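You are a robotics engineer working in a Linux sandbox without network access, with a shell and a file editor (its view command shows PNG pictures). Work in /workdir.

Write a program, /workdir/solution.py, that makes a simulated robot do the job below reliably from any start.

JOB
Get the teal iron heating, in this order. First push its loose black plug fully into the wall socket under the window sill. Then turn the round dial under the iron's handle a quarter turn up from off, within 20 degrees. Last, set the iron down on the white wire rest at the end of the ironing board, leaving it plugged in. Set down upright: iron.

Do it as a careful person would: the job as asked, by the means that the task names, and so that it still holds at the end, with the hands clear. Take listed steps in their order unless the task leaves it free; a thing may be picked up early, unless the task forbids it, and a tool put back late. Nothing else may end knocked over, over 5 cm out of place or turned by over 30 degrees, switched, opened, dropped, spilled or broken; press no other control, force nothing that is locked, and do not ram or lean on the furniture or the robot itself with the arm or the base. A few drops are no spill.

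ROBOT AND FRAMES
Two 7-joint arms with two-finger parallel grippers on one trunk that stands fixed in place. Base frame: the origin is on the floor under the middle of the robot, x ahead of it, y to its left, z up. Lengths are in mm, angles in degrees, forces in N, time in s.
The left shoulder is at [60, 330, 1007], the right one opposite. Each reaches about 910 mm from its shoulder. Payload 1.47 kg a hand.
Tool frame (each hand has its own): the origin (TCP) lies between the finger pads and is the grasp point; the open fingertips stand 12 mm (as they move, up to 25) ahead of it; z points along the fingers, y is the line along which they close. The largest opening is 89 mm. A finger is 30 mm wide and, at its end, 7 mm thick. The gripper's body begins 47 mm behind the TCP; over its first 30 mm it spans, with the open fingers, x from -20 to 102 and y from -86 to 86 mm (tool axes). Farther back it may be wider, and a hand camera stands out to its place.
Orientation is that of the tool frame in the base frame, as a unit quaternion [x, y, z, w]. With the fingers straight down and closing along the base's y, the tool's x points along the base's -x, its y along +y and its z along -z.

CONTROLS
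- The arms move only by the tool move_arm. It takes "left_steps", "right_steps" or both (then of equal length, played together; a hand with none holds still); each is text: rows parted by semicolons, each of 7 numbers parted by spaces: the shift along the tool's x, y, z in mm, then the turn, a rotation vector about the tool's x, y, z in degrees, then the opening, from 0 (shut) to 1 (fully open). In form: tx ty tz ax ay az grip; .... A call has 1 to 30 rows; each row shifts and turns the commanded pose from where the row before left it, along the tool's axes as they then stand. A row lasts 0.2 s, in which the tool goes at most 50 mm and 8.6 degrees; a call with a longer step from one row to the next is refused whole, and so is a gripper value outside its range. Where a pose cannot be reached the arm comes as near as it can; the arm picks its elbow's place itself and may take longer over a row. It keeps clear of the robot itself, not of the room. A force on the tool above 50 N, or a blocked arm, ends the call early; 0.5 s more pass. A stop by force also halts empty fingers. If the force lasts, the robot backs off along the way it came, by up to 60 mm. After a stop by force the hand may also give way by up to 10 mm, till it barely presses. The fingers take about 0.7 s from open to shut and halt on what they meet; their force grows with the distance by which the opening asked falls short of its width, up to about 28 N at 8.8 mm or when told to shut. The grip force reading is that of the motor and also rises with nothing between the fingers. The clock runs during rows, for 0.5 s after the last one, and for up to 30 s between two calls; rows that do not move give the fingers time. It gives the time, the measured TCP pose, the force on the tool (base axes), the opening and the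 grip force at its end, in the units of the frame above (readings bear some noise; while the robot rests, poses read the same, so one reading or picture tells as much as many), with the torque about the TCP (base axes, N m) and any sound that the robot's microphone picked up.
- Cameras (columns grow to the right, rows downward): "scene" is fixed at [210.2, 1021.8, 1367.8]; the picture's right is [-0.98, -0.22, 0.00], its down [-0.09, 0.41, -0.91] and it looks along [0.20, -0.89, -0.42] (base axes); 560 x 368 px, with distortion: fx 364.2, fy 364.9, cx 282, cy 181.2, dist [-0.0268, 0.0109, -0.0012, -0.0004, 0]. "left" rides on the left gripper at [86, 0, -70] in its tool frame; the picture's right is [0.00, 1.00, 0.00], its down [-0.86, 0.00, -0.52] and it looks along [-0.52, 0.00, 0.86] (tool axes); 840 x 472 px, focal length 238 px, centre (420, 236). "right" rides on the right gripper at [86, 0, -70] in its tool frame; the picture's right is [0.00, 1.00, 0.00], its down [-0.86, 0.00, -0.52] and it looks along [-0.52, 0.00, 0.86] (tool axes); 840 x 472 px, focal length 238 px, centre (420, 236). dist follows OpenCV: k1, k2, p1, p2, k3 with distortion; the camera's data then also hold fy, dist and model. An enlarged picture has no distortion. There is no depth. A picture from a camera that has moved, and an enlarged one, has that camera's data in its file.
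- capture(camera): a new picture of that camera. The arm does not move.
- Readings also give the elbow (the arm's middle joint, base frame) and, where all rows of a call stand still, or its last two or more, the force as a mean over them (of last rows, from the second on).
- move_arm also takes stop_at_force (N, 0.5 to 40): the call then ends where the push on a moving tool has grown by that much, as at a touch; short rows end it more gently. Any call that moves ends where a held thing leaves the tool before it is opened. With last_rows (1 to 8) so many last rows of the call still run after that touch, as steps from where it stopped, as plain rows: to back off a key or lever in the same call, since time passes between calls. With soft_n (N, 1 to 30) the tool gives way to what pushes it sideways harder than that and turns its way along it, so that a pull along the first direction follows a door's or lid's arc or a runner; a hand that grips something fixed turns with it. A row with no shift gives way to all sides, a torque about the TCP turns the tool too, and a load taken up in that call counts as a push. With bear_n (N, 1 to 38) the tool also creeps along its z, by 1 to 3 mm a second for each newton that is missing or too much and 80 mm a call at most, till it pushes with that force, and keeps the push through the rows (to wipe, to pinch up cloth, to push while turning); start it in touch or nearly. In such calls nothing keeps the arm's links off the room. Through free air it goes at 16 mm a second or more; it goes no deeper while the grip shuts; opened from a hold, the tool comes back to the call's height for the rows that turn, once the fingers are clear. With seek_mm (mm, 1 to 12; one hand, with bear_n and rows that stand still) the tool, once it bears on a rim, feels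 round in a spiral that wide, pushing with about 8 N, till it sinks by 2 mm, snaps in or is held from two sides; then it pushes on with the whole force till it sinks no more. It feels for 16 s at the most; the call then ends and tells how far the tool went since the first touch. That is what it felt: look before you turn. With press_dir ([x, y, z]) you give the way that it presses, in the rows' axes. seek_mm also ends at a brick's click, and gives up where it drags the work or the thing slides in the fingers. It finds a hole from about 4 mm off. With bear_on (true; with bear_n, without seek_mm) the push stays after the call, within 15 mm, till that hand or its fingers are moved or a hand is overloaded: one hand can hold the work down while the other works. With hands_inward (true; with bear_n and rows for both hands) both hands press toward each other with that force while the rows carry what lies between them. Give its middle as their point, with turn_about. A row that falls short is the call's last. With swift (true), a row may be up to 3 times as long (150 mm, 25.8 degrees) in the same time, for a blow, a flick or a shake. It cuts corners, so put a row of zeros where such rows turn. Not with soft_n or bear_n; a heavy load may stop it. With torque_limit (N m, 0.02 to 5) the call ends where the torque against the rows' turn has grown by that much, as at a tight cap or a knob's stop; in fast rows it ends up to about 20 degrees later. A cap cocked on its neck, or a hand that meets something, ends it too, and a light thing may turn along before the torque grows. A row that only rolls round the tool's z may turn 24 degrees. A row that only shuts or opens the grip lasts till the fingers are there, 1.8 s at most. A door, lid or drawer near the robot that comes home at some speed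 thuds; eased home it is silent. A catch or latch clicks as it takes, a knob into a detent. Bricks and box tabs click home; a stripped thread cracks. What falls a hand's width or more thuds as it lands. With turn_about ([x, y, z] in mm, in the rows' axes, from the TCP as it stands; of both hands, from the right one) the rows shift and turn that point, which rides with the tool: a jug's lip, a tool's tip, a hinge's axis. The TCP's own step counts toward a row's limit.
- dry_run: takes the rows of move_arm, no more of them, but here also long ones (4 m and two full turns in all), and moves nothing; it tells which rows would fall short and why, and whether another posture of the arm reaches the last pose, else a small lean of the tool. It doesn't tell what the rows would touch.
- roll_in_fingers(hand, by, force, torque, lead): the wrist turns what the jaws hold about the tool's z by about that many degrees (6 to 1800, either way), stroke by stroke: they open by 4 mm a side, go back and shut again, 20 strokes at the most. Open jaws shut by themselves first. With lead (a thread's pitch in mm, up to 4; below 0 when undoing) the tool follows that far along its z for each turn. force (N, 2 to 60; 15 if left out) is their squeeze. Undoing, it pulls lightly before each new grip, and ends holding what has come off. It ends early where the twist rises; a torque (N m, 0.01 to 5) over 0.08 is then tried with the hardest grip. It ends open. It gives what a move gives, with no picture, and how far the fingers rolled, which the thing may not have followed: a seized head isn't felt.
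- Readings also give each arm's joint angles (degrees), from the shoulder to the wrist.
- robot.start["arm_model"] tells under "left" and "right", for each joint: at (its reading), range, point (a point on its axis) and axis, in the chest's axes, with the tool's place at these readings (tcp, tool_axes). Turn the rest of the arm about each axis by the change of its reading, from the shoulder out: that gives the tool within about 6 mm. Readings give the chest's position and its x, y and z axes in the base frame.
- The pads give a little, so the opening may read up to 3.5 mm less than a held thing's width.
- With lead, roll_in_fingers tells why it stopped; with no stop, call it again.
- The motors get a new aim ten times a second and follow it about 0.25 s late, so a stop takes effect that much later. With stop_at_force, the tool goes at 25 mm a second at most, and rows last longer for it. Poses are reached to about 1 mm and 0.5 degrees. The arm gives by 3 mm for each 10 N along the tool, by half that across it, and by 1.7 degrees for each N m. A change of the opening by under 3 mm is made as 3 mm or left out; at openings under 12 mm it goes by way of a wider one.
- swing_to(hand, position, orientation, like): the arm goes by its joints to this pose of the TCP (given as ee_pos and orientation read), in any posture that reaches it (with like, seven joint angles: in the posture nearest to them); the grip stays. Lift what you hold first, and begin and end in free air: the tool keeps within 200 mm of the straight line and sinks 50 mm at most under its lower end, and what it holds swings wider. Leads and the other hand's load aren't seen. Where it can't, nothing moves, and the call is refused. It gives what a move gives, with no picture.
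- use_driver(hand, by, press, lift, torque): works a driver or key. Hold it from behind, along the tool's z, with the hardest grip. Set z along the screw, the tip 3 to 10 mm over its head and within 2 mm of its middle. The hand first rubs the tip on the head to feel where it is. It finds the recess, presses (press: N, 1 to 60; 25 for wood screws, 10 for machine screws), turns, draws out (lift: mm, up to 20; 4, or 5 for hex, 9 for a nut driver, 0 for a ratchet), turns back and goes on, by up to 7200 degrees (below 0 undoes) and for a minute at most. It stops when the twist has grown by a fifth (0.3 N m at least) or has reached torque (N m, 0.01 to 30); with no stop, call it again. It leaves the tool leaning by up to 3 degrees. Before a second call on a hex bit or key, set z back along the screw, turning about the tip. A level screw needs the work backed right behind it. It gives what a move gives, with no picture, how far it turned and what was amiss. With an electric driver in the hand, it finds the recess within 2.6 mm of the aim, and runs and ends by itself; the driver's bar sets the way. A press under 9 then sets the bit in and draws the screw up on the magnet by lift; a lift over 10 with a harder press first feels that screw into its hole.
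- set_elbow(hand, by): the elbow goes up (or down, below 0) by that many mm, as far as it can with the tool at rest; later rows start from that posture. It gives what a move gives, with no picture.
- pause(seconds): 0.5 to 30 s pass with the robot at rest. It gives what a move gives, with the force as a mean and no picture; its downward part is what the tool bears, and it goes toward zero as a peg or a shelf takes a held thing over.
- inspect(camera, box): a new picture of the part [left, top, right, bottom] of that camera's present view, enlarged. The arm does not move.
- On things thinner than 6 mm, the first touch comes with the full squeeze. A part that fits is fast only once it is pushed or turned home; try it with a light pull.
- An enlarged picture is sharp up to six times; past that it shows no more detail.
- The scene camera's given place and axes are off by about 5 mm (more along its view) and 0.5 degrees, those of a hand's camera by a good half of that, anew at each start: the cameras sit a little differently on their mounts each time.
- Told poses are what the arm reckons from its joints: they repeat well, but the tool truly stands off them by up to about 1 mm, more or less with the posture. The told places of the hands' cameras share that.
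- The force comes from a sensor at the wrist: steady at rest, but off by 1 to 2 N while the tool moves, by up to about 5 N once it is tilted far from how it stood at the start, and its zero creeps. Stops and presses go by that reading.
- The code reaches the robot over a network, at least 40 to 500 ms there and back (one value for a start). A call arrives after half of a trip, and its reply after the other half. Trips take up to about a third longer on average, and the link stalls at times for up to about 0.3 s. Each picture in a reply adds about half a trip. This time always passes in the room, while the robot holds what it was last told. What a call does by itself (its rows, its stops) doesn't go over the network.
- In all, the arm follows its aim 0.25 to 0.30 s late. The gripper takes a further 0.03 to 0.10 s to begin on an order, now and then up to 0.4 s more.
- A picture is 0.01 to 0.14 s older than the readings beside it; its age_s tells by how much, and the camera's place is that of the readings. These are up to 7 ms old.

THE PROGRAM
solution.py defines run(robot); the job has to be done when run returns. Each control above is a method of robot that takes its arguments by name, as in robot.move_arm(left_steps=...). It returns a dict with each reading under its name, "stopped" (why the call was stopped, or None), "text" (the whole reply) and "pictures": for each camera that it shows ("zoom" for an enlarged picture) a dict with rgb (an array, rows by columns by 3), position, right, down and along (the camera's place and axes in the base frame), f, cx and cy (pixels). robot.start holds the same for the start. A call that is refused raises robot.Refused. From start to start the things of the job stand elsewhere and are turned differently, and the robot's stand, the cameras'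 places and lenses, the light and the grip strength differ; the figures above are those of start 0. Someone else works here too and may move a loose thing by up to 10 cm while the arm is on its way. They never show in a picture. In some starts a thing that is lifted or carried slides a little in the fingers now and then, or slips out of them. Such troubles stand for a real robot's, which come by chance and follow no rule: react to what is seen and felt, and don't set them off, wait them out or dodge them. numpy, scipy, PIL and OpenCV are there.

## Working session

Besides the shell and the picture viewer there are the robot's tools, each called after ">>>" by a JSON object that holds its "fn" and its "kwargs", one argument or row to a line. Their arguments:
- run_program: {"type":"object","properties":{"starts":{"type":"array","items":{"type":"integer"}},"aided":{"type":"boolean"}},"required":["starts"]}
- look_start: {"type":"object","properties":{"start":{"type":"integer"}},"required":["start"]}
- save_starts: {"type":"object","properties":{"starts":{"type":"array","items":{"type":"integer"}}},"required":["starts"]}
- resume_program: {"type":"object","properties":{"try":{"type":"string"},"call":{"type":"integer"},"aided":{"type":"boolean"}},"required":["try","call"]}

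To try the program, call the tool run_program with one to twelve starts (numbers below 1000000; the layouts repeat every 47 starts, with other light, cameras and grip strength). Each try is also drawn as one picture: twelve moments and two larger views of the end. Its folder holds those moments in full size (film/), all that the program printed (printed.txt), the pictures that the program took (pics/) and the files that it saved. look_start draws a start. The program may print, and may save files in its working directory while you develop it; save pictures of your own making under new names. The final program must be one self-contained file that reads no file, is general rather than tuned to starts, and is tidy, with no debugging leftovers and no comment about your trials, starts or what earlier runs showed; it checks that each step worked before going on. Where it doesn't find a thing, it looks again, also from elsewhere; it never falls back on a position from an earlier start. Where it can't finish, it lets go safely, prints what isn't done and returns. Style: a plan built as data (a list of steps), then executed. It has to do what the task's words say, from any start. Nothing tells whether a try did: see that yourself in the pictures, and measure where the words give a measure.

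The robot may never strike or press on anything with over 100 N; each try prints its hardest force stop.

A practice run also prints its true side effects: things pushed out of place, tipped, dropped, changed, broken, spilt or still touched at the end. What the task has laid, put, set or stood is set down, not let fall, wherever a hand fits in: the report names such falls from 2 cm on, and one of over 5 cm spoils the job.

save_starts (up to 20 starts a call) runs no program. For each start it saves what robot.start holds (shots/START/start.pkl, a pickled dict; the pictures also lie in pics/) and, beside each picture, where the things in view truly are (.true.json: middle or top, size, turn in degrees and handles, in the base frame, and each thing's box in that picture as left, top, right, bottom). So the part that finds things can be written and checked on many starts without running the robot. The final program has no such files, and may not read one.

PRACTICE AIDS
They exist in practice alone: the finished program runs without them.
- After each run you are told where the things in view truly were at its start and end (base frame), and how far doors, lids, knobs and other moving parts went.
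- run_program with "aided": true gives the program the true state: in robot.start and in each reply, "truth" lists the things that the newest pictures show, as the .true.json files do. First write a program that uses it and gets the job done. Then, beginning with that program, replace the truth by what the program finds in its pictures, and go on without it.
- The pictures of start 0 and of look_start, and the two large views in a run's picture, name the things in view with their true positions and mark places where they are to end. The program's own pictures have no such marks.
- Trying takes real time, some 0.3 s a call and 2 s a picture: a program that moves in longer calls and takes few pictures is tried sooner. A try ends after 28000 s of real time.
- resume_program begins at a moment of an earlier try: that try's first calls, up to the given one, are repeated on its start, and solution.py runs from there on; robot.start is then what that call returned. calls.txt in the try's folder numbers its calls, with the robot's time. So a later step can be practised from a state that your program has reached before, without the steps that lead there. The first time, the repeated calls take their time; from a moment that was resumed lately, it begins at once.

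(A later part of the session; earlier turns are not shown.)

```bash
cd /workdir && cat dev/src/40_find.py
```

```text
# ---------------------------------------------------------------- finding the things

def mirrored(points):
    return np.vstack([points, np.array(points) * [1, -1, 1]])


def largest_patch(mask):
    count, labels, stats, centres = cv2.connectedComponentsWithStats(mask.astype(np.uint8))
    if count < 2:
        return 0, None
    best = 1 + stats[1:, cv2.CC_STAT_AREA].argmax()
    return stats[best, cv2.CC_STAT_AREA], centres[best]


def hue(view, first, second):
    """How much stronger one colour channel is than another, against the picture's usual cast."""
    ratio = np.log((view.smooth[..., first] + 8) / (view.smooth[..., second] + 8))
    return ratio - np.median(ratio[view.grey > np.percentile(view.grey, 60)])


# The iron's frame: origin under its middle, x from the nose to the heel, z up.
DIAL = np.array([15.0, 0, 74])
DIAL_RADIUS, DIAL_HEIGHT, HANDLE_RADIUS = 20.8, 10.3, 15.0
HANDLE = np.array([[-68.5, 0, 69], [-58, 0, 109], [-42, 0, 123], [79.5, 0, 132], [114.5, 0, 115], [122, 0, 76]])
SOLE = mirrored([[-131, 1, 1], [-110, 14, 1], [-70, 28, 1], [-20, 42, 1], [40, 50, 1], [100, 54, 1], [140, 55, 1]])
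IRON_BACK = mirrored([[-119, 2, 48], [-60, 12.5, 70], [15, 22, 74], [137, 40, 70]])
IRON_PARTS = [Part(np.vstack([SOLE, SOLE + 23 * Z, IRON_BACK]), 1, spacing=6),
              Part(DIAL + np.vstack([circle(DIAL_RADIUS - 2, z) for z in (1.6, 6.2)]), 2, layer=1),
              *(Part(HANDLE[k:k + 2], radius, spacing=5, layer=2) for k, radius in enumerate((18, 18, 15.2, 16, 16)))]
trace_iron = tracer(IRON_PARTS)
STANDING = (20, 20, 20, 0.01, 0.01, 20)


def teal(view):
    green = hue(view, 1, 0)
    return (green > 0.22) & (hue(view, 1, 2) > -0.35 * green) & (view.open > 0)


def find_iron(views, level=None):
    """The pose of the iron on its sole, or None. One view will do where the sole's `level` is known."""
    masks = [teal(view) for view in views]
    patches = [(view, largest_patch(cv2.dilate(mask.astype(np.uint8), np.ones((9, 9)))))
               for view, mask in zip(views, masks)]
    patches = [(view, centre) for view, (area, centre) in patches if area > 800]
    if len(patches) < (2 if level is None else 1):
        return None
    if level is None:
        middle = meeting_point([v.eye for v, _ in patches], [v.rays(c) for v, c in patches])[0] - 35 * Z
    else:
        middle = np.mean([v.on_plane(c, (level + 35) * Z) for v, c in patches], 0) - 35 * Z

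    def overlap(pose):
        """How well the body covers the teal pixels, and the handle leaves them free."""
        total = 0
        for view, mask in zip(views, masks):
            drawn = np.zeros(mask.shape, np.uint8)
            cv2.fillConvexPoly(drawn, cv2.convexHull(view.project(pose.of(IRON_PARTS[0].corners)).astype(np.int32)), 1)
            width = int(2 * HANDLE_RADIUS * view.pixels_per_mm(pose.of(HANDLE[2])))
            cv2.polylines(drawn, [view.project(pose.of(HANDLE)).astype(np.int32)], False, 0, int(np.clip(width, 1, 200)))
            drawn = (drawn > 0) & (view.open > 0)
            total += np.count_nonzero(drawn & mask) / max(np.count_nonzero(drawn | mask), 1)
        return total / len(views)

    guesses = [Pose(middle, turn(yaw * Z)) @ Pose(-30 * X, np.eye(3)) for yaw in range(0, 360, 12)]
    spread = STANDING if level is None else (20, 20, 1, *STANDING[3:])
    nudges = [Pose(way * X, np.eye(3)) for way in (-12, 12)] + [Pose(way * Y, np.eye(3)) for way in (-6, 6)]
    nudges += [Pose(0 * X, turn(way * Z)) for way in (-4, 4)]
    nudges += [Pose(way * Z, np.eye(3)) for way in (-8, 8) if level is None]
    fits = []
    for guess in sorted(guesses, key=overlap)[-4:]:
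        for _ in range(12):
            better = max([guess] + [guess @ nudge for nudge in nudges], key=overlap)
            if better is guess:
                break
            guess = better
        fits.append(fit_outline(views, trace_iron, guess, (10, 7, 5, 3, 2.5, 2), spread, play=0.5))
    best = max(fits, key=lambda fit: overlap(fit.pose) + fit.marks.mean())
    return best.pose if overlap(best.pose) > 0.5 and best.marks.mean() > 0.25 else None


def iron_distance(iron, points):
    points = iron.local(points)
    return np.minimum(box_distance(points, [-133, -57, 0], [142, 57, 70]),
                      box_distance(points, [-88, -20, 0], [140, 20, 152]))


def dial_angle(views, iron):
    """How far the dial's white pointer stands clockwise from off, which is towards the nose; or None."""
    angles = np.arange(0, 360, 2)
    ways = circle(1, count=len(angles)) * [-1, 1, 1]
    spokes = DIAL + DIAL_HEIGHT * Z + np.arange(9, 18)[:, None, None] * ways
    lines = spokes + np.array([-1, 0, 1])[:, None, None, None] * Z
    found = []
    for view in views:
        white = np.log(view.smooth[..., 0] + 25)
        middle, left, right = (view.sample(white, iron.of(lines + aside * np.cross(Z, ways))) for aside in (0, -3, 3))
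        marks = np.sort(middle - np.maximum(left, right), 1)[:, :6].mean(1) * [[0.9], [1], [0.9]]
        hidden = ~view.shows(iron.of(spokes))
        for part in IRON_PARTS[2:]:
            hidden |= part.covers(iron.local(view.eye), spokes.reshape(-1, 3)).reshape(hidden.shape)
        marks = np.where(hidden.mean(0) > 0.3, 0, marks.max(0))
        found.append((marks.max(), angles[marks.argmax()]))
    mark, best = max(found)
    near = [best + wrap(angle - best) for other, angle in found if other > mark / 2 and abs(wrap(angle - best)) < 20]
    return wrap(np.mean(near) - 135) + 135 if mark > 0.15 else None


# The board's frame: origin in the middle of its top, x towards the wall, y towards the rest.
BOARD_HALF_WIDTH, BOARD_END = 190.0, 496.0
BOARD_RIM = np.array([[s * x, y, 0.0] for s in (-1, 1) for x, y in (
    (12, -612), (40, -596), (155, -328), (174, -272), (180, -225), (180, 462), (173, 479), (156, 486))])
BOARD_PART = Part(np.vstack([BOARD_RIM - 10 * Z, BOARD_RIM - 22 * Z]), 10, spacing=12, layer=1)
REST = np.array([0.0, 564, -19])
REST_PARTS = [Part([[-115, 619, -23.5], [115, 619, -23.5]], 4.5, -1, 6),
              *(Part([[x, 500, -22], [x, 612, -22]], 3, -1, 6) for x in (-100, -33.3, 33.3, 100))]


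def find_board(views, iron):
    """The pose of the board that the iron stands on, or None."""
    level = iron.place[2]
    offsets = grid(np.arange(-170, 171, 5), np.arange(-400, 561, 5), [0])
    rim, outward = BOARD_PART.outline(5000 * Z)
    guesses = []
    for yaw in (-8, -4, 0, 4, 8):
        axes, evidence = turn(yaw * Z), 0
        places = (iron.place + offsets)[:, None] + (rim[::5] @ axes.T) * [1, 1, 0] - 5 * Z
        for view in views:
            inner, outer = (view.sample(view.smooth, places + side * outward[::5] @ axes.T) + 30 for side in (-8, 8))
            evidence = evidence + (np.minimum(norm(np.log(inner / outer)), 0.4) * view.shows(places)).sum(1)
        guesses.append(Pose(np.r_[iron.place[:2] + offsets[evidence.argmax(), :2], level], axes))
    fits = [fit_outline(views, tracer([BOARD_PART]), guess, (20, 14, 10, 6, 4, 3), (30, 30, 3, 0.01, 0.01, 10))
            for guess in guesses]
    best = max(fits, key=lambda fit: fit.marks.sum())
    return best.pose if best.marks.mean() > 0.3 else None


def fit_rest(views, board):
    """The board's pose as the wires of its rest show it, or None."""
    fit = fit_outline(views, tracer([BOARD_PART] + REST_PARTS), board, (8, 5, 3, 2, 2), (6, 6, 2, 0.01, 0.01, 0.3))
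    wires = fit.marks[fit.parts > 0]
    return fit.pose if len(wires) > 40 and wires.mean() > 0.3 else None


def board_margin(points):
    """How far points of the board's frame lie inside its rim, seen from above."""
    start, _, normal = BOARD_PART.sides(1e6 * Z)
    return BOARD_PART.radius - (points[..., :2] @ normal[:, :2].T - (start * normal)[:, :2].sum(1)).max(-1)


def board_spots(board, height, inset, step):
    spots = grid(np.arange(-220, 221, step), np.arange(-640, 521, step), [height])
    return board.of(spots[board_margin(spots) > inset])


def find_reel(views, board):
    """The foot of the warm-coloured thread reel on the board, or None."""
    spots = board_spots(board, 25, 20, 4)
    marks = np.array([np.where(view.shows(spots), view.sample(cv2.blur(hue(view, 0, 2), (9, 9)), spots), np.nan)
                      for view in views])
    warmth = np.nan_to_num(np.fmin.reduce(marks))
    if warmth.max() < 0.3:
        return None
    near = (warmth > 0.7 * warmth.max()) & (norm(spots - spots[warmth.argmax()]) < 30)
    return spots[near].mean(0) - 25 * Z


# The plug's frame: origin in the middle of its body, x along the row of pins, the cord
# leaving along -y and the pins along -z.
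PLUG_HALF, PLUG_ROUNDING = np.array([17.6, 19.65, 11.5]), 5.1
PLUG_WIDTH, PLUG_FRONT, PIN_LENGTH, PIN_SPACING = 36.0, 12.0, 19.0, 19.0
PLUG_PARTS = [Part(grid([-1, 1], [-1, 1], [-1, 1]) * (PLUG_HALF - PLUG_ROUNDING), PLUG_ROUNDING, 1, 2.5),
              Part([[0, -20, 2], [0, -30, 2]], 5.3, 1),
              *(Part([[x, 0, -PLUG_FRONT], [x, 0, 2.2 - PLUG_FRONT - PIN_LENGTH]], 2.2)
                for x in (-PIN_SPACING / 2, PIN_SPACING / 2))]
trace_plug, trace_plug_body = tracer(PLUG_PARTS), tracer(PLUG_PARTS[:1])
trace_plug_finely = tracer([Part(part.corners, part.radius, part.tone, part.spacing / 2.5) for part in PLUG_PARTS])


def dark_lumps(views, spots):
    """For each spot: how much it looks like a dark thing of the plug's size."""
    marks = []
    for view in views:
        shade = np.log(view.smooth.mean(2) + 20)
        across = axes_along(spots.mean(0) - view.eye, np.array([0.8, 0.6, 0])).T
        inner = view.sample(shade, spots[:, None] + np.vstack([circle(13, count=10), circle(6, count=5)]) @ across)
        outer = view.sample(shade, spots[:, None] + circle(35, count=16) @ across)
        darker = np.sort(outer)[:, 1:11] - np.sort(inner)[:, 5:14].mean(1, keepdims=True)
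        marks.append(np.where(view.shows(spots), (np.clip(darker, -0.2, 0.3) + 0.15 * darker).mean(1), np.nan))
    return np.nan_to_num(np.fmax(marks, 0).sum(0) / np.maximum(np.isfinite(marks).sum(0), 1.5))


def plug_places(views, board, others):
    """Places on the board where the plug may lie, the likeliest first."""
    spots = board_spots(board, 25, -25, 4)
    spots = spots[others(spots) > 12]
    marks, places = dark_lumps(views, spots), []
    while marks.max() > 0.08 and len(places) < 3:
        places.append(spots[marks.argmax()])
        marks[norm(spots - places[-1]) < 50] = 0
    return places


def plug_bottom(pose, parts=PLUG_PARTS):
    return min(pose.of(part.corners)[:, 2].min() - part.radius for part in parts)


def plug_guesses(views, middle):
    """Poses of the plug's body, within 12 mm of `middle`, whose outlines suit the views best."""
    turns = Rotation.random(1500, random_state=1).as_matrix()
    sides = turns.transpose(0, 2, 1)
    half, shifts = PLUG_HALF - PLUG_ROUNDING, grid(*[np.arange(-10, 11, 2.5)] * 3)
    shifts = shifts[norm(shifts) < 12]
    evidence = np.zeros((len(turns), len(shifts)), np.float32)
    for view in views:
        across = axes_along(middle - view.eye, np.array([0.8, 0.6, 0]))
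        flat = middle + grid(np.arange(-48, 48), np.arange(-48, 48), [0]).reshape(96, 96, 3) @ across.T
        blurred = cv2.GaussianBlur(view.rgb, (0, 0), 0.5 * view.pixels_per_mm(middle))
        shade = np.log(view.sample(blurred, flat).mean(2) + 25)
        slope = np.stack([ndimage.gaussian_filter(shade, 1.3, order) for order in ((1, 0), (0, 1))], -1)
        size = norm(slope)[..., None]
        slope *= (view.shows(flat)[..., None] / (size + 0.05)).astype(np.float32)
        ways = circle(1, count=32)[:, :2]
        facing = np.clip(slope @ ways.T, 0, None) ** 2
        normals = unit(np.cross(sides, across[:, 2]))
        centres = np.einsum("nab,b,nbi->nai", np.sign(np.round(normals @ turns, 6)), half, sides) + PLUG_ROUNDING * normals
        length = half * norm(np.cross(sides, across[:, 2])) + 2
        moved = np.round(shifts @ across[:, :2]).astype(int) @ [96 * 32, 32]
        for side, share in itertools.product((-1, 1), (-0.8, 0, 0.8)):
            pixel = np.round((side * centres + share * half[:, None] * sides) @ across[:, :2]).astype(int) + 48
            index = pixel @ [96 * 32, 32] + (side * normals @ across[:, :2] @ ways.T).argmax(-1)
            evidence += np.einsum("na,nas->ns", length / length.sum(1, keepdims=True),
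                                  facing.ravel()[index[..., None] + moved])
    guesses = []
    for k in np.argsort(-evidence.max(1))[:150]:
        if all(abs(np.diag(turns[k].T @ other.axes)).min() < 0.95 for other in guesses):
            guesses.append(Pose(middle + shifts[evidence[k].argmax()], turns[k]))
    return guesses[:10]


def plug_merit(views, fit, level):
    """How well the boot and pins of a fit suit the pictures of a plug that lies at `level`."""
    pins = fit.pose.of(grid([-PIN_SPACING / 2, PIN_SPACING / 2], [0], np.arange(-28, -14, 2)))
    boot = fit.pose.of(grid([-3, 0, 3], [-24, -28, -32], [2]))
    boot_shows = boot[:, 2].mean() > level
    merit = 0.012 * boot_shows * (fit.marks[fit.parts == 1] - 0.35).sum() / len(views)
    merit += 0.008 * (fit.marks[fit.parts > 1] - 0.25).sum() / len(views)
    for view in views:
        shade = np.log(view.smooth.mean(2) + 20)
        body = np.median(view.sample(shade, fit.pose.of(grid([-10, 0, 10], [-12, 0, 12], [-5, 5]))))
        merit -= 0.3 * boot_shows * np.clip(view.sample(shade, boot) - body - 0.4, 0, 0.6).mean() / len(views)
        if fit.pose.local(view.eye)[2] < -PLUG_FRONT:
            merit += 0.1 * (np.clip(view.sample(shade, pins) - body, 0, 0.6).mean() - 0.3) / len(views)
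    afloat = max(plug_bottom(fit.pose) - level, level - plug_bottom(fit.pose, PLUG_PARTS[:1] + PLUG_PARTS[2:]))
    return merit - 0.02 * np.clip(afloat - 2.5, 0, 8)


def fit_plug(views, near, level):
    """The pose of the plug that lies about `near`, and the merit of that pose."""
    spots = near + grid(*[np.arange(-24, 25, 3)] * 3)
    marks = dark_lumps(views, spots)
    middle, bodies, distinct = spots[marks >= marks.max() - 0.02].mean(0), [], []
    for _ in range(2):
        bodies += [fit_outline(views, trace_plug_body, guess, (5, 4, 3, 2, 1.5, 1.2), play=0.5)
                   for guess in plug_guesses(views, middle)]
        bodies.sort(key=lambda fit: -fit.marks.mean())
        middle = bodies[0].pose.place
    for fit in bodies:
        if all(abs(np.diag(fit.pose.axes.T @ other.pose.axes)).min() < 0.99 for other in distinct):
            distinct.append(fit)
    fits = [(body, fit_outline(views, trace_plug, body.pose @ Pose(0 * X, turn(flip)), (1.5, 1.2), play=0.5))
            for body in distinct[:3] for flip in (0 * X, 180 * X, 180 * Y, 180 * Z)]
    merits = [body.marks.mean() + plug_merit(views, fit, level) for body, fit in fits]
    return fits[np.argmax(merits)][1].pose, max(merits)


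def fit_held_plug(view, expected):
    """The pose of the plug between the fingers, where it may have slid or swung from `expected`; or None."""
    def fit_from(y, z, pitch):
        guess = expected @ Pose(np.array([0.0, y, z]), turn(pitch * X))
        return fit_outline([view], trace_plug_finely, guess, (3, 2, 1.2, 0.8, 0.6), (0.7, 5, 5, 8, 0.7, 0.7), faint=0.06)

    fit = fit_from(0, 0, 0)
    if fit.marks.mean() < 0.75 or max(fit.pose.gap(expected)) > 3:
        fits = [fit_from(*guess) for guess in grid([-10, -5, 0, 5, 10], [-10, -5, 0, 5], [-20, -10, 0, 10, 20])]
        fit = max([fit] + fits, key=lambda fit: (fit.marks - 0.3).sum() - 0.1 * sum(fit.pose.gap(expected)))
    return fit.pose if fit.marks.mean() > 0.4 else None


def thin_dark_lines(view, near):
    """Where the picture shows something as thin and dark as the cord would be at `near`."""
    size = int(14 * view.pixels_per_mm(near)) | 1
    depth = cv2.morphologyEx(np.log(view.smooth.mean(2) + 20), cv2.MORPH_BLACKHAT, np.ones((size, size)))
    return (depth > 0.3).astype(np.float32)


def cord_by_plug(views, plug):
    """Points in the air round the plug at which all views that see them show the cord."""
    spots = plug.place + grid(*[np.arange(-70, 71, 2.5)] * 2, np.arange(-15, 46, 2.5))
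    spots = spots[box_distance(plug.local(spots), -PLUG_HALF, PLUG_HALF) > 3]
    witnesses, dark = 0, True
    for view in views:
        sees = view.shows(spots) & ~PLUG_PARTS[0].covers(plug.local(view.eye), plug.local(spots))
        witnesses, dark = witnesses + sees, dark & (~sees | (view.sample(thin_dark_lines(view, plug.place), spots) > 0.5))
    return spots[dark & (witnesses >= 2)]


def cord_behind_reel(views, board, reel):
    """Where the cord passes between the reel and the rest, or None if it does not."""
    foot = board.local(reel)
    ys = np.arange(foot[1] + 14, BOARD_END - 15)
    spots = board.of(grid(foot[0] + np.arange(-20, 21, 5), ys, [4]).reshape(9, -1, 3))
    for view in views:
        dark = view.sample(thin_dark_lines(view, reel), spots) * view.shows(spots) > 0.5
        if dark.any(1).all():
            return spots[dark].mean(0)
    return None


# The socket's frame: origin on its face between the holes, y up and z out of the wall.
HOLES = np.array([[-PIN_SPACING / 2, 0, 0], [PIN_SPACING / 2, 0, 0]])
SOCKET_PARTS = [Part(circle(25.3, count=48), 0.1, 1, 4), Part(circle(24.2, count=48), 0.1, -1, 4),
                *(Part(hole + circle(2.9), 0.1, 1, 1) for hole in HOLES)]
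trace_socket = tracer(SOCKET_PARTS, solid=False)
SEATED = Pose(PLUG_FRONT * Z, np.eye(3))


def socket_places(views, board):
    """Poses on a wall behind the board at which the views show two holes in a plate, the likeliest first."""
    axes, first = axes_along(-board.axes[:, 0], -board.axes[:, 1]), views[0]
    specks = cv2.morphologyEx(np.log(first.smooth.mean(2) + 20), cv2.MORPH_BLACKHAT, np.ones((7, 7))) * first.open
    peaks = np.argwhere((specks == ndimage.maximum_filter(specks, 5)) & (specks > 0.1))
    pixels = peaks[np.argsort(-specks[tuple(peaks.T)])[:400], ::-1]
    places = np.vstack([first.on_plane(pixels, board.of(depth * X), axes[:, 2]) for depth in range(220, 900, 3)])
    places = places[first.pose.local(places)[:, 2] > 0] - axes @ HOLES[0]
    face = np.vstack([circle(18, count=10), circle(33, count=12), [0 * X]])
    marks = np.full(len(places), np.inf)
    for view in views:
        shade = np.log(view.smooth.mean(2) + 20)
        holes, around = (view.sample(shade, places[:, None] + points @ axes.T) for points in (HOLES, face))
        marks = np.minimum(marks, (around.min(1) - holes.max(1) - around.std(1)) * view.shows(places))
    found = []
    while len(places) and marks.max() > 0.04 and len(found) < 3:
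        found.append(Pose(places[marks.argmax()], axes))
        marks[norm(places - found[-1].place) < 60] = 0
    return found


def fit_socket(views, guess, spread):
    """The socket's pose, within about `spread` of `guess`, or None."""
    reaches = [reach for reach in (8, 5, 3) if reach <= 2 * spread] + [2, 1.2, 0.8]
    fit = fit_outline(views, trace_socket, guess, reaches, (spread, spread, spread, 0.01, 0.3, 0.01), play=0.4, faint=0.07)
    return fit.pose if fit.marks.mean() > 0.35 else None


def socket_is_taken(views, socket):
    """Whether something dark covers the middle of the socket."""
    def shade(points):
        return np.median([view.sample(view.grey, socket.of(points)) for view in views])
    return shade(circle(5, PLUG_FRONT)) < 0.55 * shade(circle(36))


def hide_plug(view, plug):
    view.hide(plug.of(grid([-1, 1], [-1, 1], [-1, 1]) * (PLUG_HALF + 2)))
    view.hide(plug.of(grid([-13, 13], [-3, 3], [-PLUG_FRONT, -PLUG_FRONT - PIN_LENGTH - 1])))


def plug_gap(views, socket):
    """The socket's pose and how far the plug in it stands out from its face, or None."""
    fits = [fit_outline(views, trace_plug_body, socket @ SEATED.ahead(gap), (3, 2, 1.5, 1.2), (3, 3, 3, 2, 2, 2), play=0.4)
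            for gap in (0, 5, 10, 15)]
    plug = max(fits, key=lambda fit: fit.marks.mean())
    for view in views:
        view.hide(plug.pose.of(grid([-1, 1], [-1, 1], [-1, 1]) * (PLUG_HALF + 2)))
    socket = fit_socket(views, socket, 3)
    if socket is None or plug.marks.mean() < 0.35:
        return None
    return socket, socket.local(plug.pose.place)[2] - PLUG_FRONT
```

```bash
cd /workdir && cat dev/src/50_arm.py dev/src/60_room.py dev/src/80_plan.py
```

```text
# ---------------------------------------------------------------- the arms

PICTURE_SIZE = np.array([840, 472])
REACHING_POSTURE = np.array([30.0, 55, 0, 65, -95, 25, 105])


def between(start, goal, long_way=False, stride=120.0, swing=40.0):
    """Poses that lead from `start` to `goal`; the tool rolls the short way round or the long way."""
    tilt = np.cross(start.axes[:, 2], goal.axes[:, 2])
    tilt = unit(tilt) * np.degrees(np.arctan2(norm(tilt), start.axes[:, 2] @ goal.axes[:, 2]))
    roll = turn_vector((turn(tilt) @ start.axes).T @ goal.axes)[2]
    if long_way:
        roll -= np.copysign(360, roll)
    shift = goal.place - start.place
    count = max(1, int(np.ceil(max(norm(shift) / stride, np.hypot(norm(tilt), roll) / swing) - 0.01)))
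    return [Pose(start.place + share * shift, turn(share * tilt) @ start.axes @ turn(share * roll * Z))
            for share in np.arange(1, count + 1) / count]


def divided(poses, stride, swing):
    """The way through `poses`, without the first, in steps no longer than given."""
    return [pose for start, goal in zip(poses, poses[1:]) if max(start.gap(goal)) > 0.01
            for pose in between(start, goal, False, stride, swing)]


class Linkage:
    """An arm's joints, to foresee which postures a way asks for."""

    def __init__(self, model, chest):
        self.at, self.limits = np.array(model["at"]), np.array(model["range"]).T
        self.points, self.axes = chest + model["point"], unit(model["axis"])
        self.tool = Pose(chest + model["tcp"], np.array(model["tool_axes"]).T)

    def posed(self, angles):
        """The tool's pose, and a point and the axis of each joint."""
        frame, points, axes = Pose(0 * X, np.eye(3)), [], []
        for point, axis, change in zip(self.points, self.axes, angles - self.at):
            rotation = turn(change * axis)
            frame = frame @ Pose(point - rotation @ point, rotation)
            points.append(frame.of(point))
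            axes.append(frame.axes @ axis)
        return frame @ self.tool, np.array(points), np.array(axes)

    def solve(self, angles, pose, elbow_urge=0.02):
        """The posture near `angles` that brings the tool to `pose`, how far it misses, and its elbow and wrist."""
        for _ in range(10):
            tool, points, axes = self.posed(angles)
            miss = np.r_[pose.place - tool.place, 4 * turn_vector(pose.axes @ tool.axes.T)]
            if norm(miss) < 0.5:
                break
            slopes = np.hstack([np.radians(np.cross(axes, tool.place - points)), 4 * axes])
            wanted = np.clip(angles * [1, 1, 0, 1, 1, 1, 1], self.limits[0] + 6, self.limits[1] - 6)
            urge = 4.0 * (wanted != angles)
            urge[2] = elbow_urge
            step = np.linalg.solve(slopes @ slopes.T + np.diag(urge + 0.1), slopes @ miss + urge * (wanted - angles))
            angles = np.clip(angles + step * min(1, 25 / abs(step).max()), *self.limits)
        return angles, norm(miss), points[[3, 5]]

    def follow(self, angles, poses):
        """How awkward it is to go through `poses` (inf if out of reach), and the elbow and wrist at each."""
        strain, joints = 0.0, []
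        for pose in poses:
            angles, miss, elbow_and_wrist = self.solve(angles, pose)
            if miss > 8:
                return np.inf, []
            strain = max(strain, 3 * max(abs(angles[2]) - 25, 0) + 3 * max(abs(angles[6]) - 155, 0) + 20 * miss)
            joints.append(elbow_and_wrist)
        return strain, joints

    def reaching_out(self, pose):
        """As `solve`, for a hand that points away from the robot, with the elbow on top."""
        return self.solve(REACHING_POSTURE, pose, elbow_urge=10)


class Arm:
    """One arm with its gripper and camera. `readings` is shared by both arms."""

    def __init__(self, robot, side, readings):
        self.robot, self.side, self.readings = robot, side, readings
        self.linkage = Linkage(readings["arm_model"][side], np.array(readings["chest position"]))
        self.shoulder = self.linkage.points[0]
        self.asked, self.aimed = self.opening, self.pose
        self.correction = camera_correction(View(readings["pictures"][side]), self.opening)[0]
        self.first_view = hand_view(readings["pictures"][side], self.correction, self.opening)

    @property
    def pose(self):
        return Pose(self.reading("ee_pos"), Rotation.from_quat(self.reading("orientation")).as_matrix())

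    @property
    def aim(self):
        """The pose that the next rows start from."""
        distance, angle = self.aimed.gap(self.pose)
        return self.aimed if distance < 2.5 and angle < 1.5 else self.pose

    @property
    def opening(self):
        return float(self.reading("grip_width"))

    @property
    def force(self):
        return self.reading("ft_force")

    def reading(self, name):
        return np.array(self.readings[f"{self.side}_{name}"], float)

    def call(self, control, **arguments):
        reply = getattr(self.robot, control)(**arguments)
        self.readings.update(reply)
        return reply

    def steps(self, poses):
        """The rows that lead from the present pose through `poses`, as an argument of a call."""
        rows = []
        for before, pose in zip([self.aim] + poses, poses):
            step = before.inverse() @ pose
            rows.append([*step.place, *turn_vector(step.axes), min(self.asked / FULL_OPENING, 1)])
        return {f"{self.side}_steps": "; ".join(" ".join(f"{value:.4f}" for value in row) for row in rows)}

    def foresee(self, poses):
        return self.linkage.follow(self.reading("joint angles"), poses)

    def reaches(self, poses):
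        try:
            return "fall short" not in self.robot.dry_run(**self.steps(poses[:30]))["text"]
        except self.robot.Refused:
            return False

    def move(self, poses, stride=45.0, swing=8.0, **options):
        """Go through `poses`. Gives why the arm stopped early, or None."""
        way, stopped = divided([self.aim] + poses, stride, swing), None
        while way and not stopped:
            stopped = self.play(way[:30], **options)["stopped"]
            way = divided([self.aim] + way[30:], 49, 8.5)
        return stopped

    def go(self, poses, **options):
        """Go through `poses`, where nothing should be in the way."""
        stopped = self.move(poses, **options)
        distance, angle = self.pose.gap(poses[-1])
        if stopped or distance > 12 or angle > 6:
            raise Trouble(stopped or f"the {self.side} hand fell short")

    def play(self, way, **options):
        reply = self.call("move_arm", **self.steps(way), **options)
        self.aimed = self.pose if reply["stopped"] or "bear_n" in options else way[-1]
        return reply

    def swing_out(self, goal):
        """Go by the joints to a pose that points away from the robot, and end with the elbow on top."""
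        self.stay()
        reply = self.call("swing_to", hand=self.side, position=goal.place.tolist(),
                          orientation=Rotation.from_matrix(goal.axes).as_quat().tolist(),
                          like=self.linkage.reaching_out(goal)[0].tolist())
        self.aimed = goal
        if reply["stopped"]:
            raise Trouble(reply["stopped"])

    def raise_elbow(self):
        """Bring the elbow back on top where it has rolled to one side."""
        if abs(self.linkage.posed(self.reading("joint angles"))[2][3, 2]) > 0.3:
            self.call("set_elbow", hand=self.side, by=200)

    def stay(self, rows=1, **options):
        return self.play([self.aim] * rows, **options)

    def grip(self, opening):
        self.asked = opening
        self.stay()

    def would_see(self, pose, points):
        """The share of `points` that the camera shows past the open fingers, with the tool at `pose`."""
        return self.first_view.shows(self.first_view.pose.of((pose @ CAMERA).local(points))).mean()

    def view(self, point=None, radius=None):
        """A picture of the hand's camera: all of it, or enlarged round `point`."""
        self.stay()
        if point is None:
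            picture = self.call("capture", camera=self.side)["pictures"][self.side]
        else:
            seen = (self.pose @ CAMERA @ self.correction).local(point)
            focal = self.first_view.f
            size = PICTURE_SIZE * np.clip(2 * radius * focal * norm(seen) / seen[2] ** 2 / PICTURE_SIZE[1], 1 / 6, 1)
            corner = np.clip(seen[:2] / seen[2] * focal + (PICTURE_SIZE - size) / 2, 0, PICTURE_SIZE - size)
            box = [int(round(value)) for value in (*corner, *(corner + size))]
            picture = self.call("inspect", camera=self.side, box=box)["pictures"]["zoom"]
        return hand_view(picture, self.correction, self.opening)


# ---------------------------------------------------------------- ways through the room

def hand_balls(opening):
    """Centres (in the tool's frame) and radii of balls that fill out the hand."""
    tip, y = fingertip(opening), opening / 2
    balls = [[x, y + 4, tip - 8, 8] for x in (-8, 8)]
    balls += [[0, y + 6, tip - 25, 16], [0, y + 16, tip - 48, 22], [0, 45, -68, 30], [0, 25, -105, 38],
              [0, 0, -145, 48], [0, 0, -195, 50], [0, 0, -245, 55],
              [92, 0, -80, 28], [55, 0, -85, 22], [-42, 0, -105, 24]]
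    balls = np.array(balls, float)
    balls = np.vstack([balls, balls * [1, -1, 1, 1]])
    return balls[:, :3], balls[:, 3]


class Room:
    """Where the things are, as far as they have been found."""

    def __init__(self):
        self.board = self.iron = self.reel = self.socket = None

    @property
    def level(self):
        return self.board.place[2] if self.board else 0

    def loose_distance(self, points):
        """How far points are from the iron and the reel."""
        distance = iron_distance(self.iron, points)
        if self.reel is not None:
            distance = np.minimum(distance, box_distance(points - self.reel, [-15, -15, 0], [15, 15, 40]))
        return distance

    def distance(self, points):
        """How far points are from all that is known."""
        if self.board is None:
            return np.full(points.shape[:-1], np.inf)
        over = self.board.local(points)
        beside = np.maximum(-board_margin(over), 0)
        distance = np.minimum(np.where(beside > 0, np.hypot(beside, np.maximum(over[..., 2], 0)), over[..., 2]),
                              self.loose_distance(points))
        if self.socket is not None:
            before = self.socket.local(points)
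            sill = box_distance(before, [-2000, 78, -100], [2000, 2000, 30])
            distance = np.minimum(distance, np.minimum(before[..., 2], sill))
        return distance

    def clearance(self, poses, opening):
        """The least gap that the hand leaves at each pose."""
        centres, radii = hand_balls(opening)
        return (self.distance(np.array([pose.of(centres) for pose in poses])) - radii).min(1)

    def forearm_clearance(self, joints):
        """The least gap that the forearm leaves between each pair of an elbow and a wrist."""
        elbows, wrists = np.array(joints).transpose(1, 0, 2)
        return self.distance(elbows + np.linspace(0, 1, 6)[:, None, None] * (wrists - elbows)).min(0) - 55

    def ways(self, arm, goal, then=(), heights=(0, 130, 260)):
        """Clear ways to `goal` after which the arm can go on through `then`, each with its cost.

        A way rises to the lowest of `heights` over the board that clears everything.
        """
        start, opening = arm.aim, max(arm.asked, arm.opening)
        needed = min(15, *(self.clearance([start, goal], opening) - 1))
        found = []
        for long_way in (False, True):
            for height in heights:
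                up, over = (pose.shifted(max(self.level + height - pose.place[2], 0) * Z) for pose in (start, goal))
                way = [up, *between(up, over, long_way), goal]
                if self.clearance([start] + divided([start] + way, 25, 10), opening).min() < needed:
                    continue
                strain, joints = arm.foresee(way + divided([goal, *then], 120, 40))
                if joints and self.forearm_clearance(joints).min() >= min(needed, 0):
                    found.append((strain + sum(a.gap(b)[1] for a, b in zip([start] + way, way)) / 4, way))
                break
        return found

    def travel(self, arm, choices, heights=(0, 130, 260), **options):
        """Take the arm to the easiest of `choices`, each (goal, poses to follow, extra cost). Gives its number."""
        arm.raise_elbow()
        ways = [(cost + extra, number, way) for number, (goal, then, extra) in enumerate(choices)
                for cost, way in self.ways(arm, goal, then, heights)]
        for _, number, way in sorted(ways, key=lambda entry: entry[0])[:6]:
            if arm.reaches(way + divided([way[-1], *choices[number][1]], 400, 90)):
                arm.go(way, **options)
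                return number
        return None


def camera_poses(eye, target):
    """Tool poses, with the fingers more or less down, whose camera stands at `eye` and has `target` in view."""
    towards = target - eye
    lean = max(np.degrees(np.arccos(-unit(towards)[2])) - 38, 0) * unit(np.cross(towards, Z))
    choices = [turn(lean) @ facing_down(heading(-towards) + roll) for roll in range(-105, 106, 35)]
    return [Pose(eye - axes @ CAMERA.place, axes) for axes in choices]


def ring(centre, bearings, distance, height):
    return [centre + distance * turn(bearing * Z) @ X + height * Z for bearing in bearings]


# ---------------------------------------------------------------- the plan

Step = namedtuple("Step", "name is_done action tries")

PLAN = [
    Step("find the board, the iron and the socket", Job.knows_room, Job.survey, 4),
    Step("push the plug fully into the socket", Job.plug_is_home, Job.plug_in, 8),
    Step("turn the dial a quarter turn", Job.dial_is_set, Job.turn_dial, 5),
    Step("set the iron on the rest", Job.iron_is_resting, Job.rest_iron, 7),
    Step("leave the iron plugged in", Job.plug_is_home, Job.plug_in, 3),
    Step("take the hands clear", Job.hands_are_clear, Job.park_hands, 2),
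]


def attempt(job, name, action):
    """Do something; after a trouble, tell of it and let go."""
    try:
        return action(job)
    except (Trouble, job.left.robot.Refused) as trouble:
        print(f"{name}: {trouble}")
        if action is not Job.let_go:
            attempt(job, "let go", Job.let_go)
        raise Trouble from trouble


def execute(job, step):
    for tries_left in range(step.tries, -1, -1):
        try:
            if attempt(job, step.name, step.is_done):
                return True
            if tries_left:
                attempt(job, step.name, step.action)
        except Trouble:
            continue
    return False


def run(robot):
    job = Job(robot)
    for number, step in enumerate(PLAN):
        if not execute(job, step):
            execute(job, PLAN[-1])
            print("Not done:", "; ".join(step.name for step in PLAN[number:-1] or PLAN[-1:]))
            return
    print("Done: the iron is plugged in, turned up a quarter turn and on its rest.")
```

```bash
cd /workdir && sed -n 1,290p dev/src/70_job.py
```

```text
# ---------------------------------------------------------------- the job

INSERTION_PITCHES = (24, 18, 30)   # how far the tool leans down from the plug's pins as it plugs in
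PLUG_GRASP_DEPTH = 20.5            # from the TCP to the plug's middle
PLUG_LYING_TILT = 28.0
CORD_CLEARANCES = (150, 260)       # heights at which the cord under a held plug clears the board's edge
HANDLE_GRASP = np.array([10.0, 0, 129])
CARRY_HEIGHT = 18.0
QUARTER_TURN, STROKE = 90.0, 23.0


def plug_hold(pitch, camera_side):
    """The tool's pose in the plug's frame, with the fingers closing along the row of pins."""
    axes = turn(-pitch * X) @ axes_along(-Z, camera_side * Y)
    return Pose(0 * X, axes).ahead(-PLUG_GRASP_DEPTH)


def seated_tool(socket, hold):
    """The tool's pose, camera uppermost, once the plug that it holds by `hold` is home."""
    poses = [socket @ SEATED @ Pose(0 * X, turn(roll * Z)) @ hold for roll in (0, 180)]
    return max(poses, key=lambda pose: pose.axes[2, 0])


def fit_to_insert(hold):
    """Whether this hold lets the plug go in, with the hand under the sill and over the board."""
    pitch = -np.sign(hold.axes[1, 0]) * np.degrees(np.arctan2(hold.axes[1, 2], -hold.axes[2, 2]))
    tip = hold.of(fingertip(PLUG_WIDTH) * Z)
    return 9 < pitch < 36 and -10 < tip[2] < 6 and abs(tip[1]) < 16


def cord_under_fingers(cord, pose, opening):
    """How many points of the cord the fingers would press down or trap on their way along the tool to `pose`."""
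    x, y, z = pose.local(cord).T
    return np.count_nonzero((abs(x) < 17) & (abs(abs(y) - opening / 2) < 9) & (z < fingertip(opening)))


def parking_place(arm):
    return arm.shoulder * [1, 1.3, 1] + [240, 0, 240]


def is_parked(arm):
    return norm(arm.pose.place - parking_place(arm)) < 20


class Job:
    def __init__(self, robot):
        readings = dict(robot.start)
        self.left, self.right = self.arms = [Arm(robot, side, readings) for side in ("left", "right")]
        self.room = Room()
        self.overviews = [arm.first_view for arm in self.arms]
        self.overviews_taken = 0
        self.lying = None              # how the plug lay before it was taken up
        self.cord_loop = None          # where the cord passes behind the reel, if it does
        self.missed_grasp = None       # the way of grasping the plug that has just failed
        self.plug_hold = None          # the arm that holds the plug, and its tool's pose in the plug's frame
        self.iron_hold = None          # the same for the iron
        self.gap = None                # how far the plug stands out of the socket, if it is in it
        self.dial = None

    # ---- moving and looking

    def travel(self, arm, goal, then=(), **options):
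        if self.room.travel(arm, [(goal, then, 0)], **options) is None:
            raise Trouble(f"the {arm.side} hand finds no way")

    def park(self, arm):
        if not is_parked(arm):
            arm.asked = FULL_OPENING
            choices = [(Pose(parking_place(arm), facing_down(way)), [], 0) for way in range(0, 360, 45)]
            if self.room.travel(arm, choices) is None:
                raise Trouble(f"the {arm.side} hand finds no way up")

    def use(self, arm):
        """Make room for this arm."""
        self.park(self.left if arm is self.right else self.right)

    def nearest_arm(self, point):
        return min(self.arms, key=lambda arm: norm(point - arm.shoulder))

    def look(self, arm, target, radius, eyes, count, whole=False):
        """Pictures of what lies within `radius` of `target`, from the first `count` of `eyes` within reach."""
        self.use(arm)
        arm.asked, views = FULL_OPENING, []
        for eye in eyes:
            around = target + np.vstack([circle(share * radius, count=12) for share in (0.15, 0.4, 0.7)])
            shares = [(pose, arm.would_see(pose, around)) for pose in camera_poses(eye, target)]
            if self.room.travel(arm, [(pose, [], 400 * (1 - share)) for pose, share in shares if share > 0.8]) is not None:
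                views.append(arm.view() if whole else arm.view(target, radius))
            if len(views) == count:
                return views
        raise Trouble(f"the {arm.side} hand finds too few places to look from")

    def overview(self):
        """Wide pictures of the board from both hands, from other places each time."""
        views, self.overviews = self.overviews, None
        if views is None:
            self.overviews_taken += 1
            ahead, aside, up = ((330, 150, 1280), (420, 220, 1250), (270, 190, 1330))[self.overviews_taken % 3]
            for arm in sorted(self.arms, key=is_parked):
                arm.asked = FULL_OPENING
                side = np.sign(arm.shoulder[1])
                self.travel(arm, Pose(np.array([ahead, side * aside, up]), facing_down(180 + 15 * side)))
            views = [arm.view() for arm in self.arms]
        return views

    # ---- finding the way about

    def knows_room(self):
        return self.room.socket is not None

    def survey(self):
        room = self.room
        if room.board is None:
            views = self.overview()
            iron = find_iron(views)
            board = iron and find_board(views, iron)
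            if board is None:
                raise Trouble("the iron on its board was not seen")
            room.iron, room.board = find_iron(views, board.place[2]) or iron, board
            room.reel = find_reel(views, board)
            self.overviews = views
        for arm, along in ((self.left, 80), (self.left, 330), (self.right, -250)):
            target = room.board.of([500, along, 20])
            eyes = [room.board.of([130, along + aside, 250]) for aside in (150, -50, 50, -150)]
            for guess in socket_places(self.look(arm, target, 100, eyes, 2, whole=True), room.board):
                room.socket = fit_socket([arm.view(guess.place, 70)], guess, 8)
                if room.socket:
                    return
        raise Trouble("no socket was seen")

    # ---- the plug

    def plug_is_home(self):
        socket, self.gap = self.room.socket, None
        eyes = [socket.of([aside, 170, out]) for out, aside in ((210, -130), (230, 10), (260, -200), (300, -60))]
        views = self.look(self.left, socket.place, 60, eyes, 2)
        if socket_is_taken(views, socket):
            found = plug_gap(views, socket)
        else:
            socket = fit_socket(views, socket, 5)
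            found = socket and (socket, None)
        if found is None:
            raise Trouble("the socket does not show clearly")
        self.room.socket, self.gap = found
        return self.gap is not None and self.gap < 1.5

    def plug_in(self):
        if self.gap is not None:
            return self.press_plug_home()
        plug, cord = self.locate_plug()
        arm = self.plugging_arm()
        if self.pick_plug(arm, plug, cord, self.insertion_holds(arm)):
            return self.insert_plug()
        holds = [(plug_hold(pitch, side), 0) for side in (1, -1) for pitch in range(-75, 121, 15)]
        if not any(self.pick_plug(arm, plug, cord, holds) for arm in self.arms):
            raise Trouble("the plug lies out of reach")
        self.lay_plug()

    def pushing_room(self, arm, pose):
        """How far past `pose` the arm can push towards the wall with its elbow on top and clear of things."""
        for depth in np.arange(30, -21, -2):
            pushed = pose.shifted(-depth * self.room.socket.axes[:, 2])
            _, miss, joints = arm.linkage.reaching_out(pushed)
            if miss < 1 and self.room.forearm_clearance([joints])[0] > 0:
                return depth
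        return -np.inf

    def insertion_holds(self, arm):
        """The holds with which this arm gets the pins well into the socket, each with its cost."""
        holds = []
        for pitch in INSERTION_PITCHES:
            room = self.pushing_room(arm, seated_tool(self.room.socket, plug_hold(pitch, 1)))
            if room > -7:
                cost = 3 * abs(pitch - INSERTION_PITCHES[0]) + 5 * max(14 - room, 0)
                holds += [(plug_hold(side * pitch, side), cost) for side in (1, -1)]
        return holds

    def plugging_arm(self):
        for arm in self.arms:
            if self.insertion_holds(arm):
                return arm
        raise Trouble("the socket is out of reach")

    def before_socket(self, pose):
        return pose.shifted(self.room.socket.axes @ [0, 90, 160])

    def face_socket(self, arm, pose):
        """Bring the hand before the socket, turned as it is to be at `pose`."""
        board = self.room.board
        above = board.of([50, board.local(pose.place)[1], 230])
        self.travel(arm, Pose(above, facing_down(heading(pose.axes[:, 2]))), stride=35)
        arm.swing_out(self.before_socket(pose))

    def locate_plug(self):
        """The plug's pose, and points of the cord next to it."""
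        room, overviews = self.room, self.overview()
        self.cord_loop = None if room.reel is None else cord_behind_reel(overviews, room.board, room.reel)
        for near in plug_places(overviews, room.board, room.loose_distance):
            arm = self.left if norm((near - self.left.shoulder)[:2]) < 690 else self.right
            bearings = heading(arm.shoulder - near) + np.array([70, 0, -70, 35, -35, 110, -110])
            views = self.look(arm, near, 55, ring(near, bearings, 190, 235), 3)
            plug, merit = fit_plug(views, near, room.level)
            if merit > 0.45:
                return plug, cord_by_plug(views, plug)
        raise Trouble("the plug was not seen")

    def pick_plug(self, arm, plug, cord, holds):
        """Take up the plug by the easiest of `holds`. False if the arm can manage none of them."""
        tilts = [np.degrees(np.arccos(-(plug @ hold).axes[2, 2])) for hold, _ in holds]
        holds = [(hold, cost + 2 * tilt) for (hold, cost), tilt in zip(holds, tilts)
                 if tilt < 65 and self.room.clearance([plug @ hold], PLUG_WIDTH + 12)[0] > 0]
        self.use(arm)
        arm.asked = PLUG_WIDTH + 12
        chosen = self.room.travel(arm, [((plug @ hold).ahead(-55), [plug @ hold, (plug @ hold).shifted(80 * Z)], cost)
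                                        for hold, cost in holds])
        if chosen is None:
            return False
        hold = holds[chosen][0]
        seen = fit_outline([arm.view(plug.place, 45)], trace_plug, plug, (4, 3, 2, 1.5, 1.2), (3, 3, 3, 3, 3, 3))
        if seen.marks.mean() < 0.35 or max(seen.pose.gap(plug)) > 7:
            raise Trouble("the plug has moved")
        self.close_on_plug(arm, seen.pose, cord, hold)
        self.plug_hold, self.lying = (arm, hold), plug
        arm.go([arm.aim.shifted(80 * Z)], stride=25)
        self.see_held_plug()
        if self.cord_loop is not None:
            self.lift_cord_over_reel(arm)
        return True

    def close_on_plug(self, arm, plug, cord, hold):
        """Grasp the plug from above or, where the cord is in the way, from its free end."""
        grasp, sideways = plug @ hold, unit(np.cross(Z, plug.axes[:, 0]))
        beyond = grasp.shifted(np.copysign(50, sideways @ plug.axes[:, 1]) * sideways)
        from_above = cord_under_fingers(cord, grasp, PLUG_WIDTH + 12) + 100 * (self.missed_grasp == "from above")
        from_end = cord_under_fingers(cord, beyond, 0) + 100 * (self.missed_grasp == "from its end") + 5
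        if (from_end < from_above and self.room.clearance([beyond], PLUG_WIDTH + 12)[0] > 0
                and arm.reaches([beyond.ahead(-55), beyond])):
            way = "from its end"
            arm.asked = 0
            arm.go([beyond.ahead(-55)], stride=12)
            arm.go([beyond], stop_at_force=8)
            arm.grip(PLUG_WIDTH + 10)
            arm.go([grasp], stop_at_force=8)
        else:
            way = "from above"
            arm.go([grasp.ahead(-35), grasp], stop_at_force=8)
        arm.grip(0)
        self.missed_grasp = way if abs(arm.opening - PLUG_WIDTH) > 2.5 else None
        if self.missed_grasp:
            raise Trouble(f"the fingers did not close on the plug {way}")

    def lift_cord_over_reel(self, arm):
        """Peel the cord off the board where it runs round the reel, and bring it down on the iron's side."""
        room = self.room
        for foot in (self.cord_loop, room.reel - 200 * room.board.axes[:, 1]):
            choices = [(Pose(np.r_[foot[:2], room.level + height], facing_down(heading(arm.aim.axes[:, 0]) + roll)),
                        [], 2 * (420 - height)) for height in (420, 360) for roll in (0, -45, 45)]
            room.travel(arm, choices, heights=[0], stride=25)

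    def see_held_plug(self, radius=45, beside=None):
        """Measure how the plug sits in the fingers. Gives the picture, which also shows `beside`."""
        arm, hold = self.plug_hold
        if arm.opening < PLUG_WIDTH - 10:
            raise Trouble("the plug slipped out")
        expected = arm.pose @ hold.inverse()
        view = arm.view(expected.place if beside is None else (2 * expected.place + beside) / 3, radius)
        plug = fit_held_plug(view, expected)
        if plug is None:
            raise Trouble("the plug does not show clearly in the fingers")
        self.plug_hold = arm, plug.inverse() @ arm.pose
        hide_plug(view, plug)
        return view

    def lay_plug(self):
        """Lay the held plug, pins down, on a free part of the board, so that it can be taken up to be plugged in.

        It is turned as little as possible from how it lay before, since its cord would twist it back.
        """
        room, (arm, hold), plugging_arm = self.room, self.plug_hold, self.plugging_arm()
        if room.socket.local(arm.pose.place)[2] < 170:
            arm.go([self.before_socket(arm.aim)], stride=25)
        spots = board_spots(room.board, 30, 110, 30)
        spots = spots[room.loose_distance(spots) > 90]
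        for spot in sorted(spots, key=lambda spot: norm(spot - self.lying.place))[:12:3]:
            choices = []
            for yaw in range(0, 360, 20):
                laid = Pose(spot, turn(yaw * Z) @ turn(PLUG_LYING_TILT * X))
                laid = laid.shifted((room.level - plug_bottom(laid)) * Z)
                next_grasp = laid @ plug_hold(INSERTION_PITCHES[0], 1)
                costs = [cost for cost, _ in room.ways(plugging_arm, next_grasp.ahead(-55), [next_grasp])]
```

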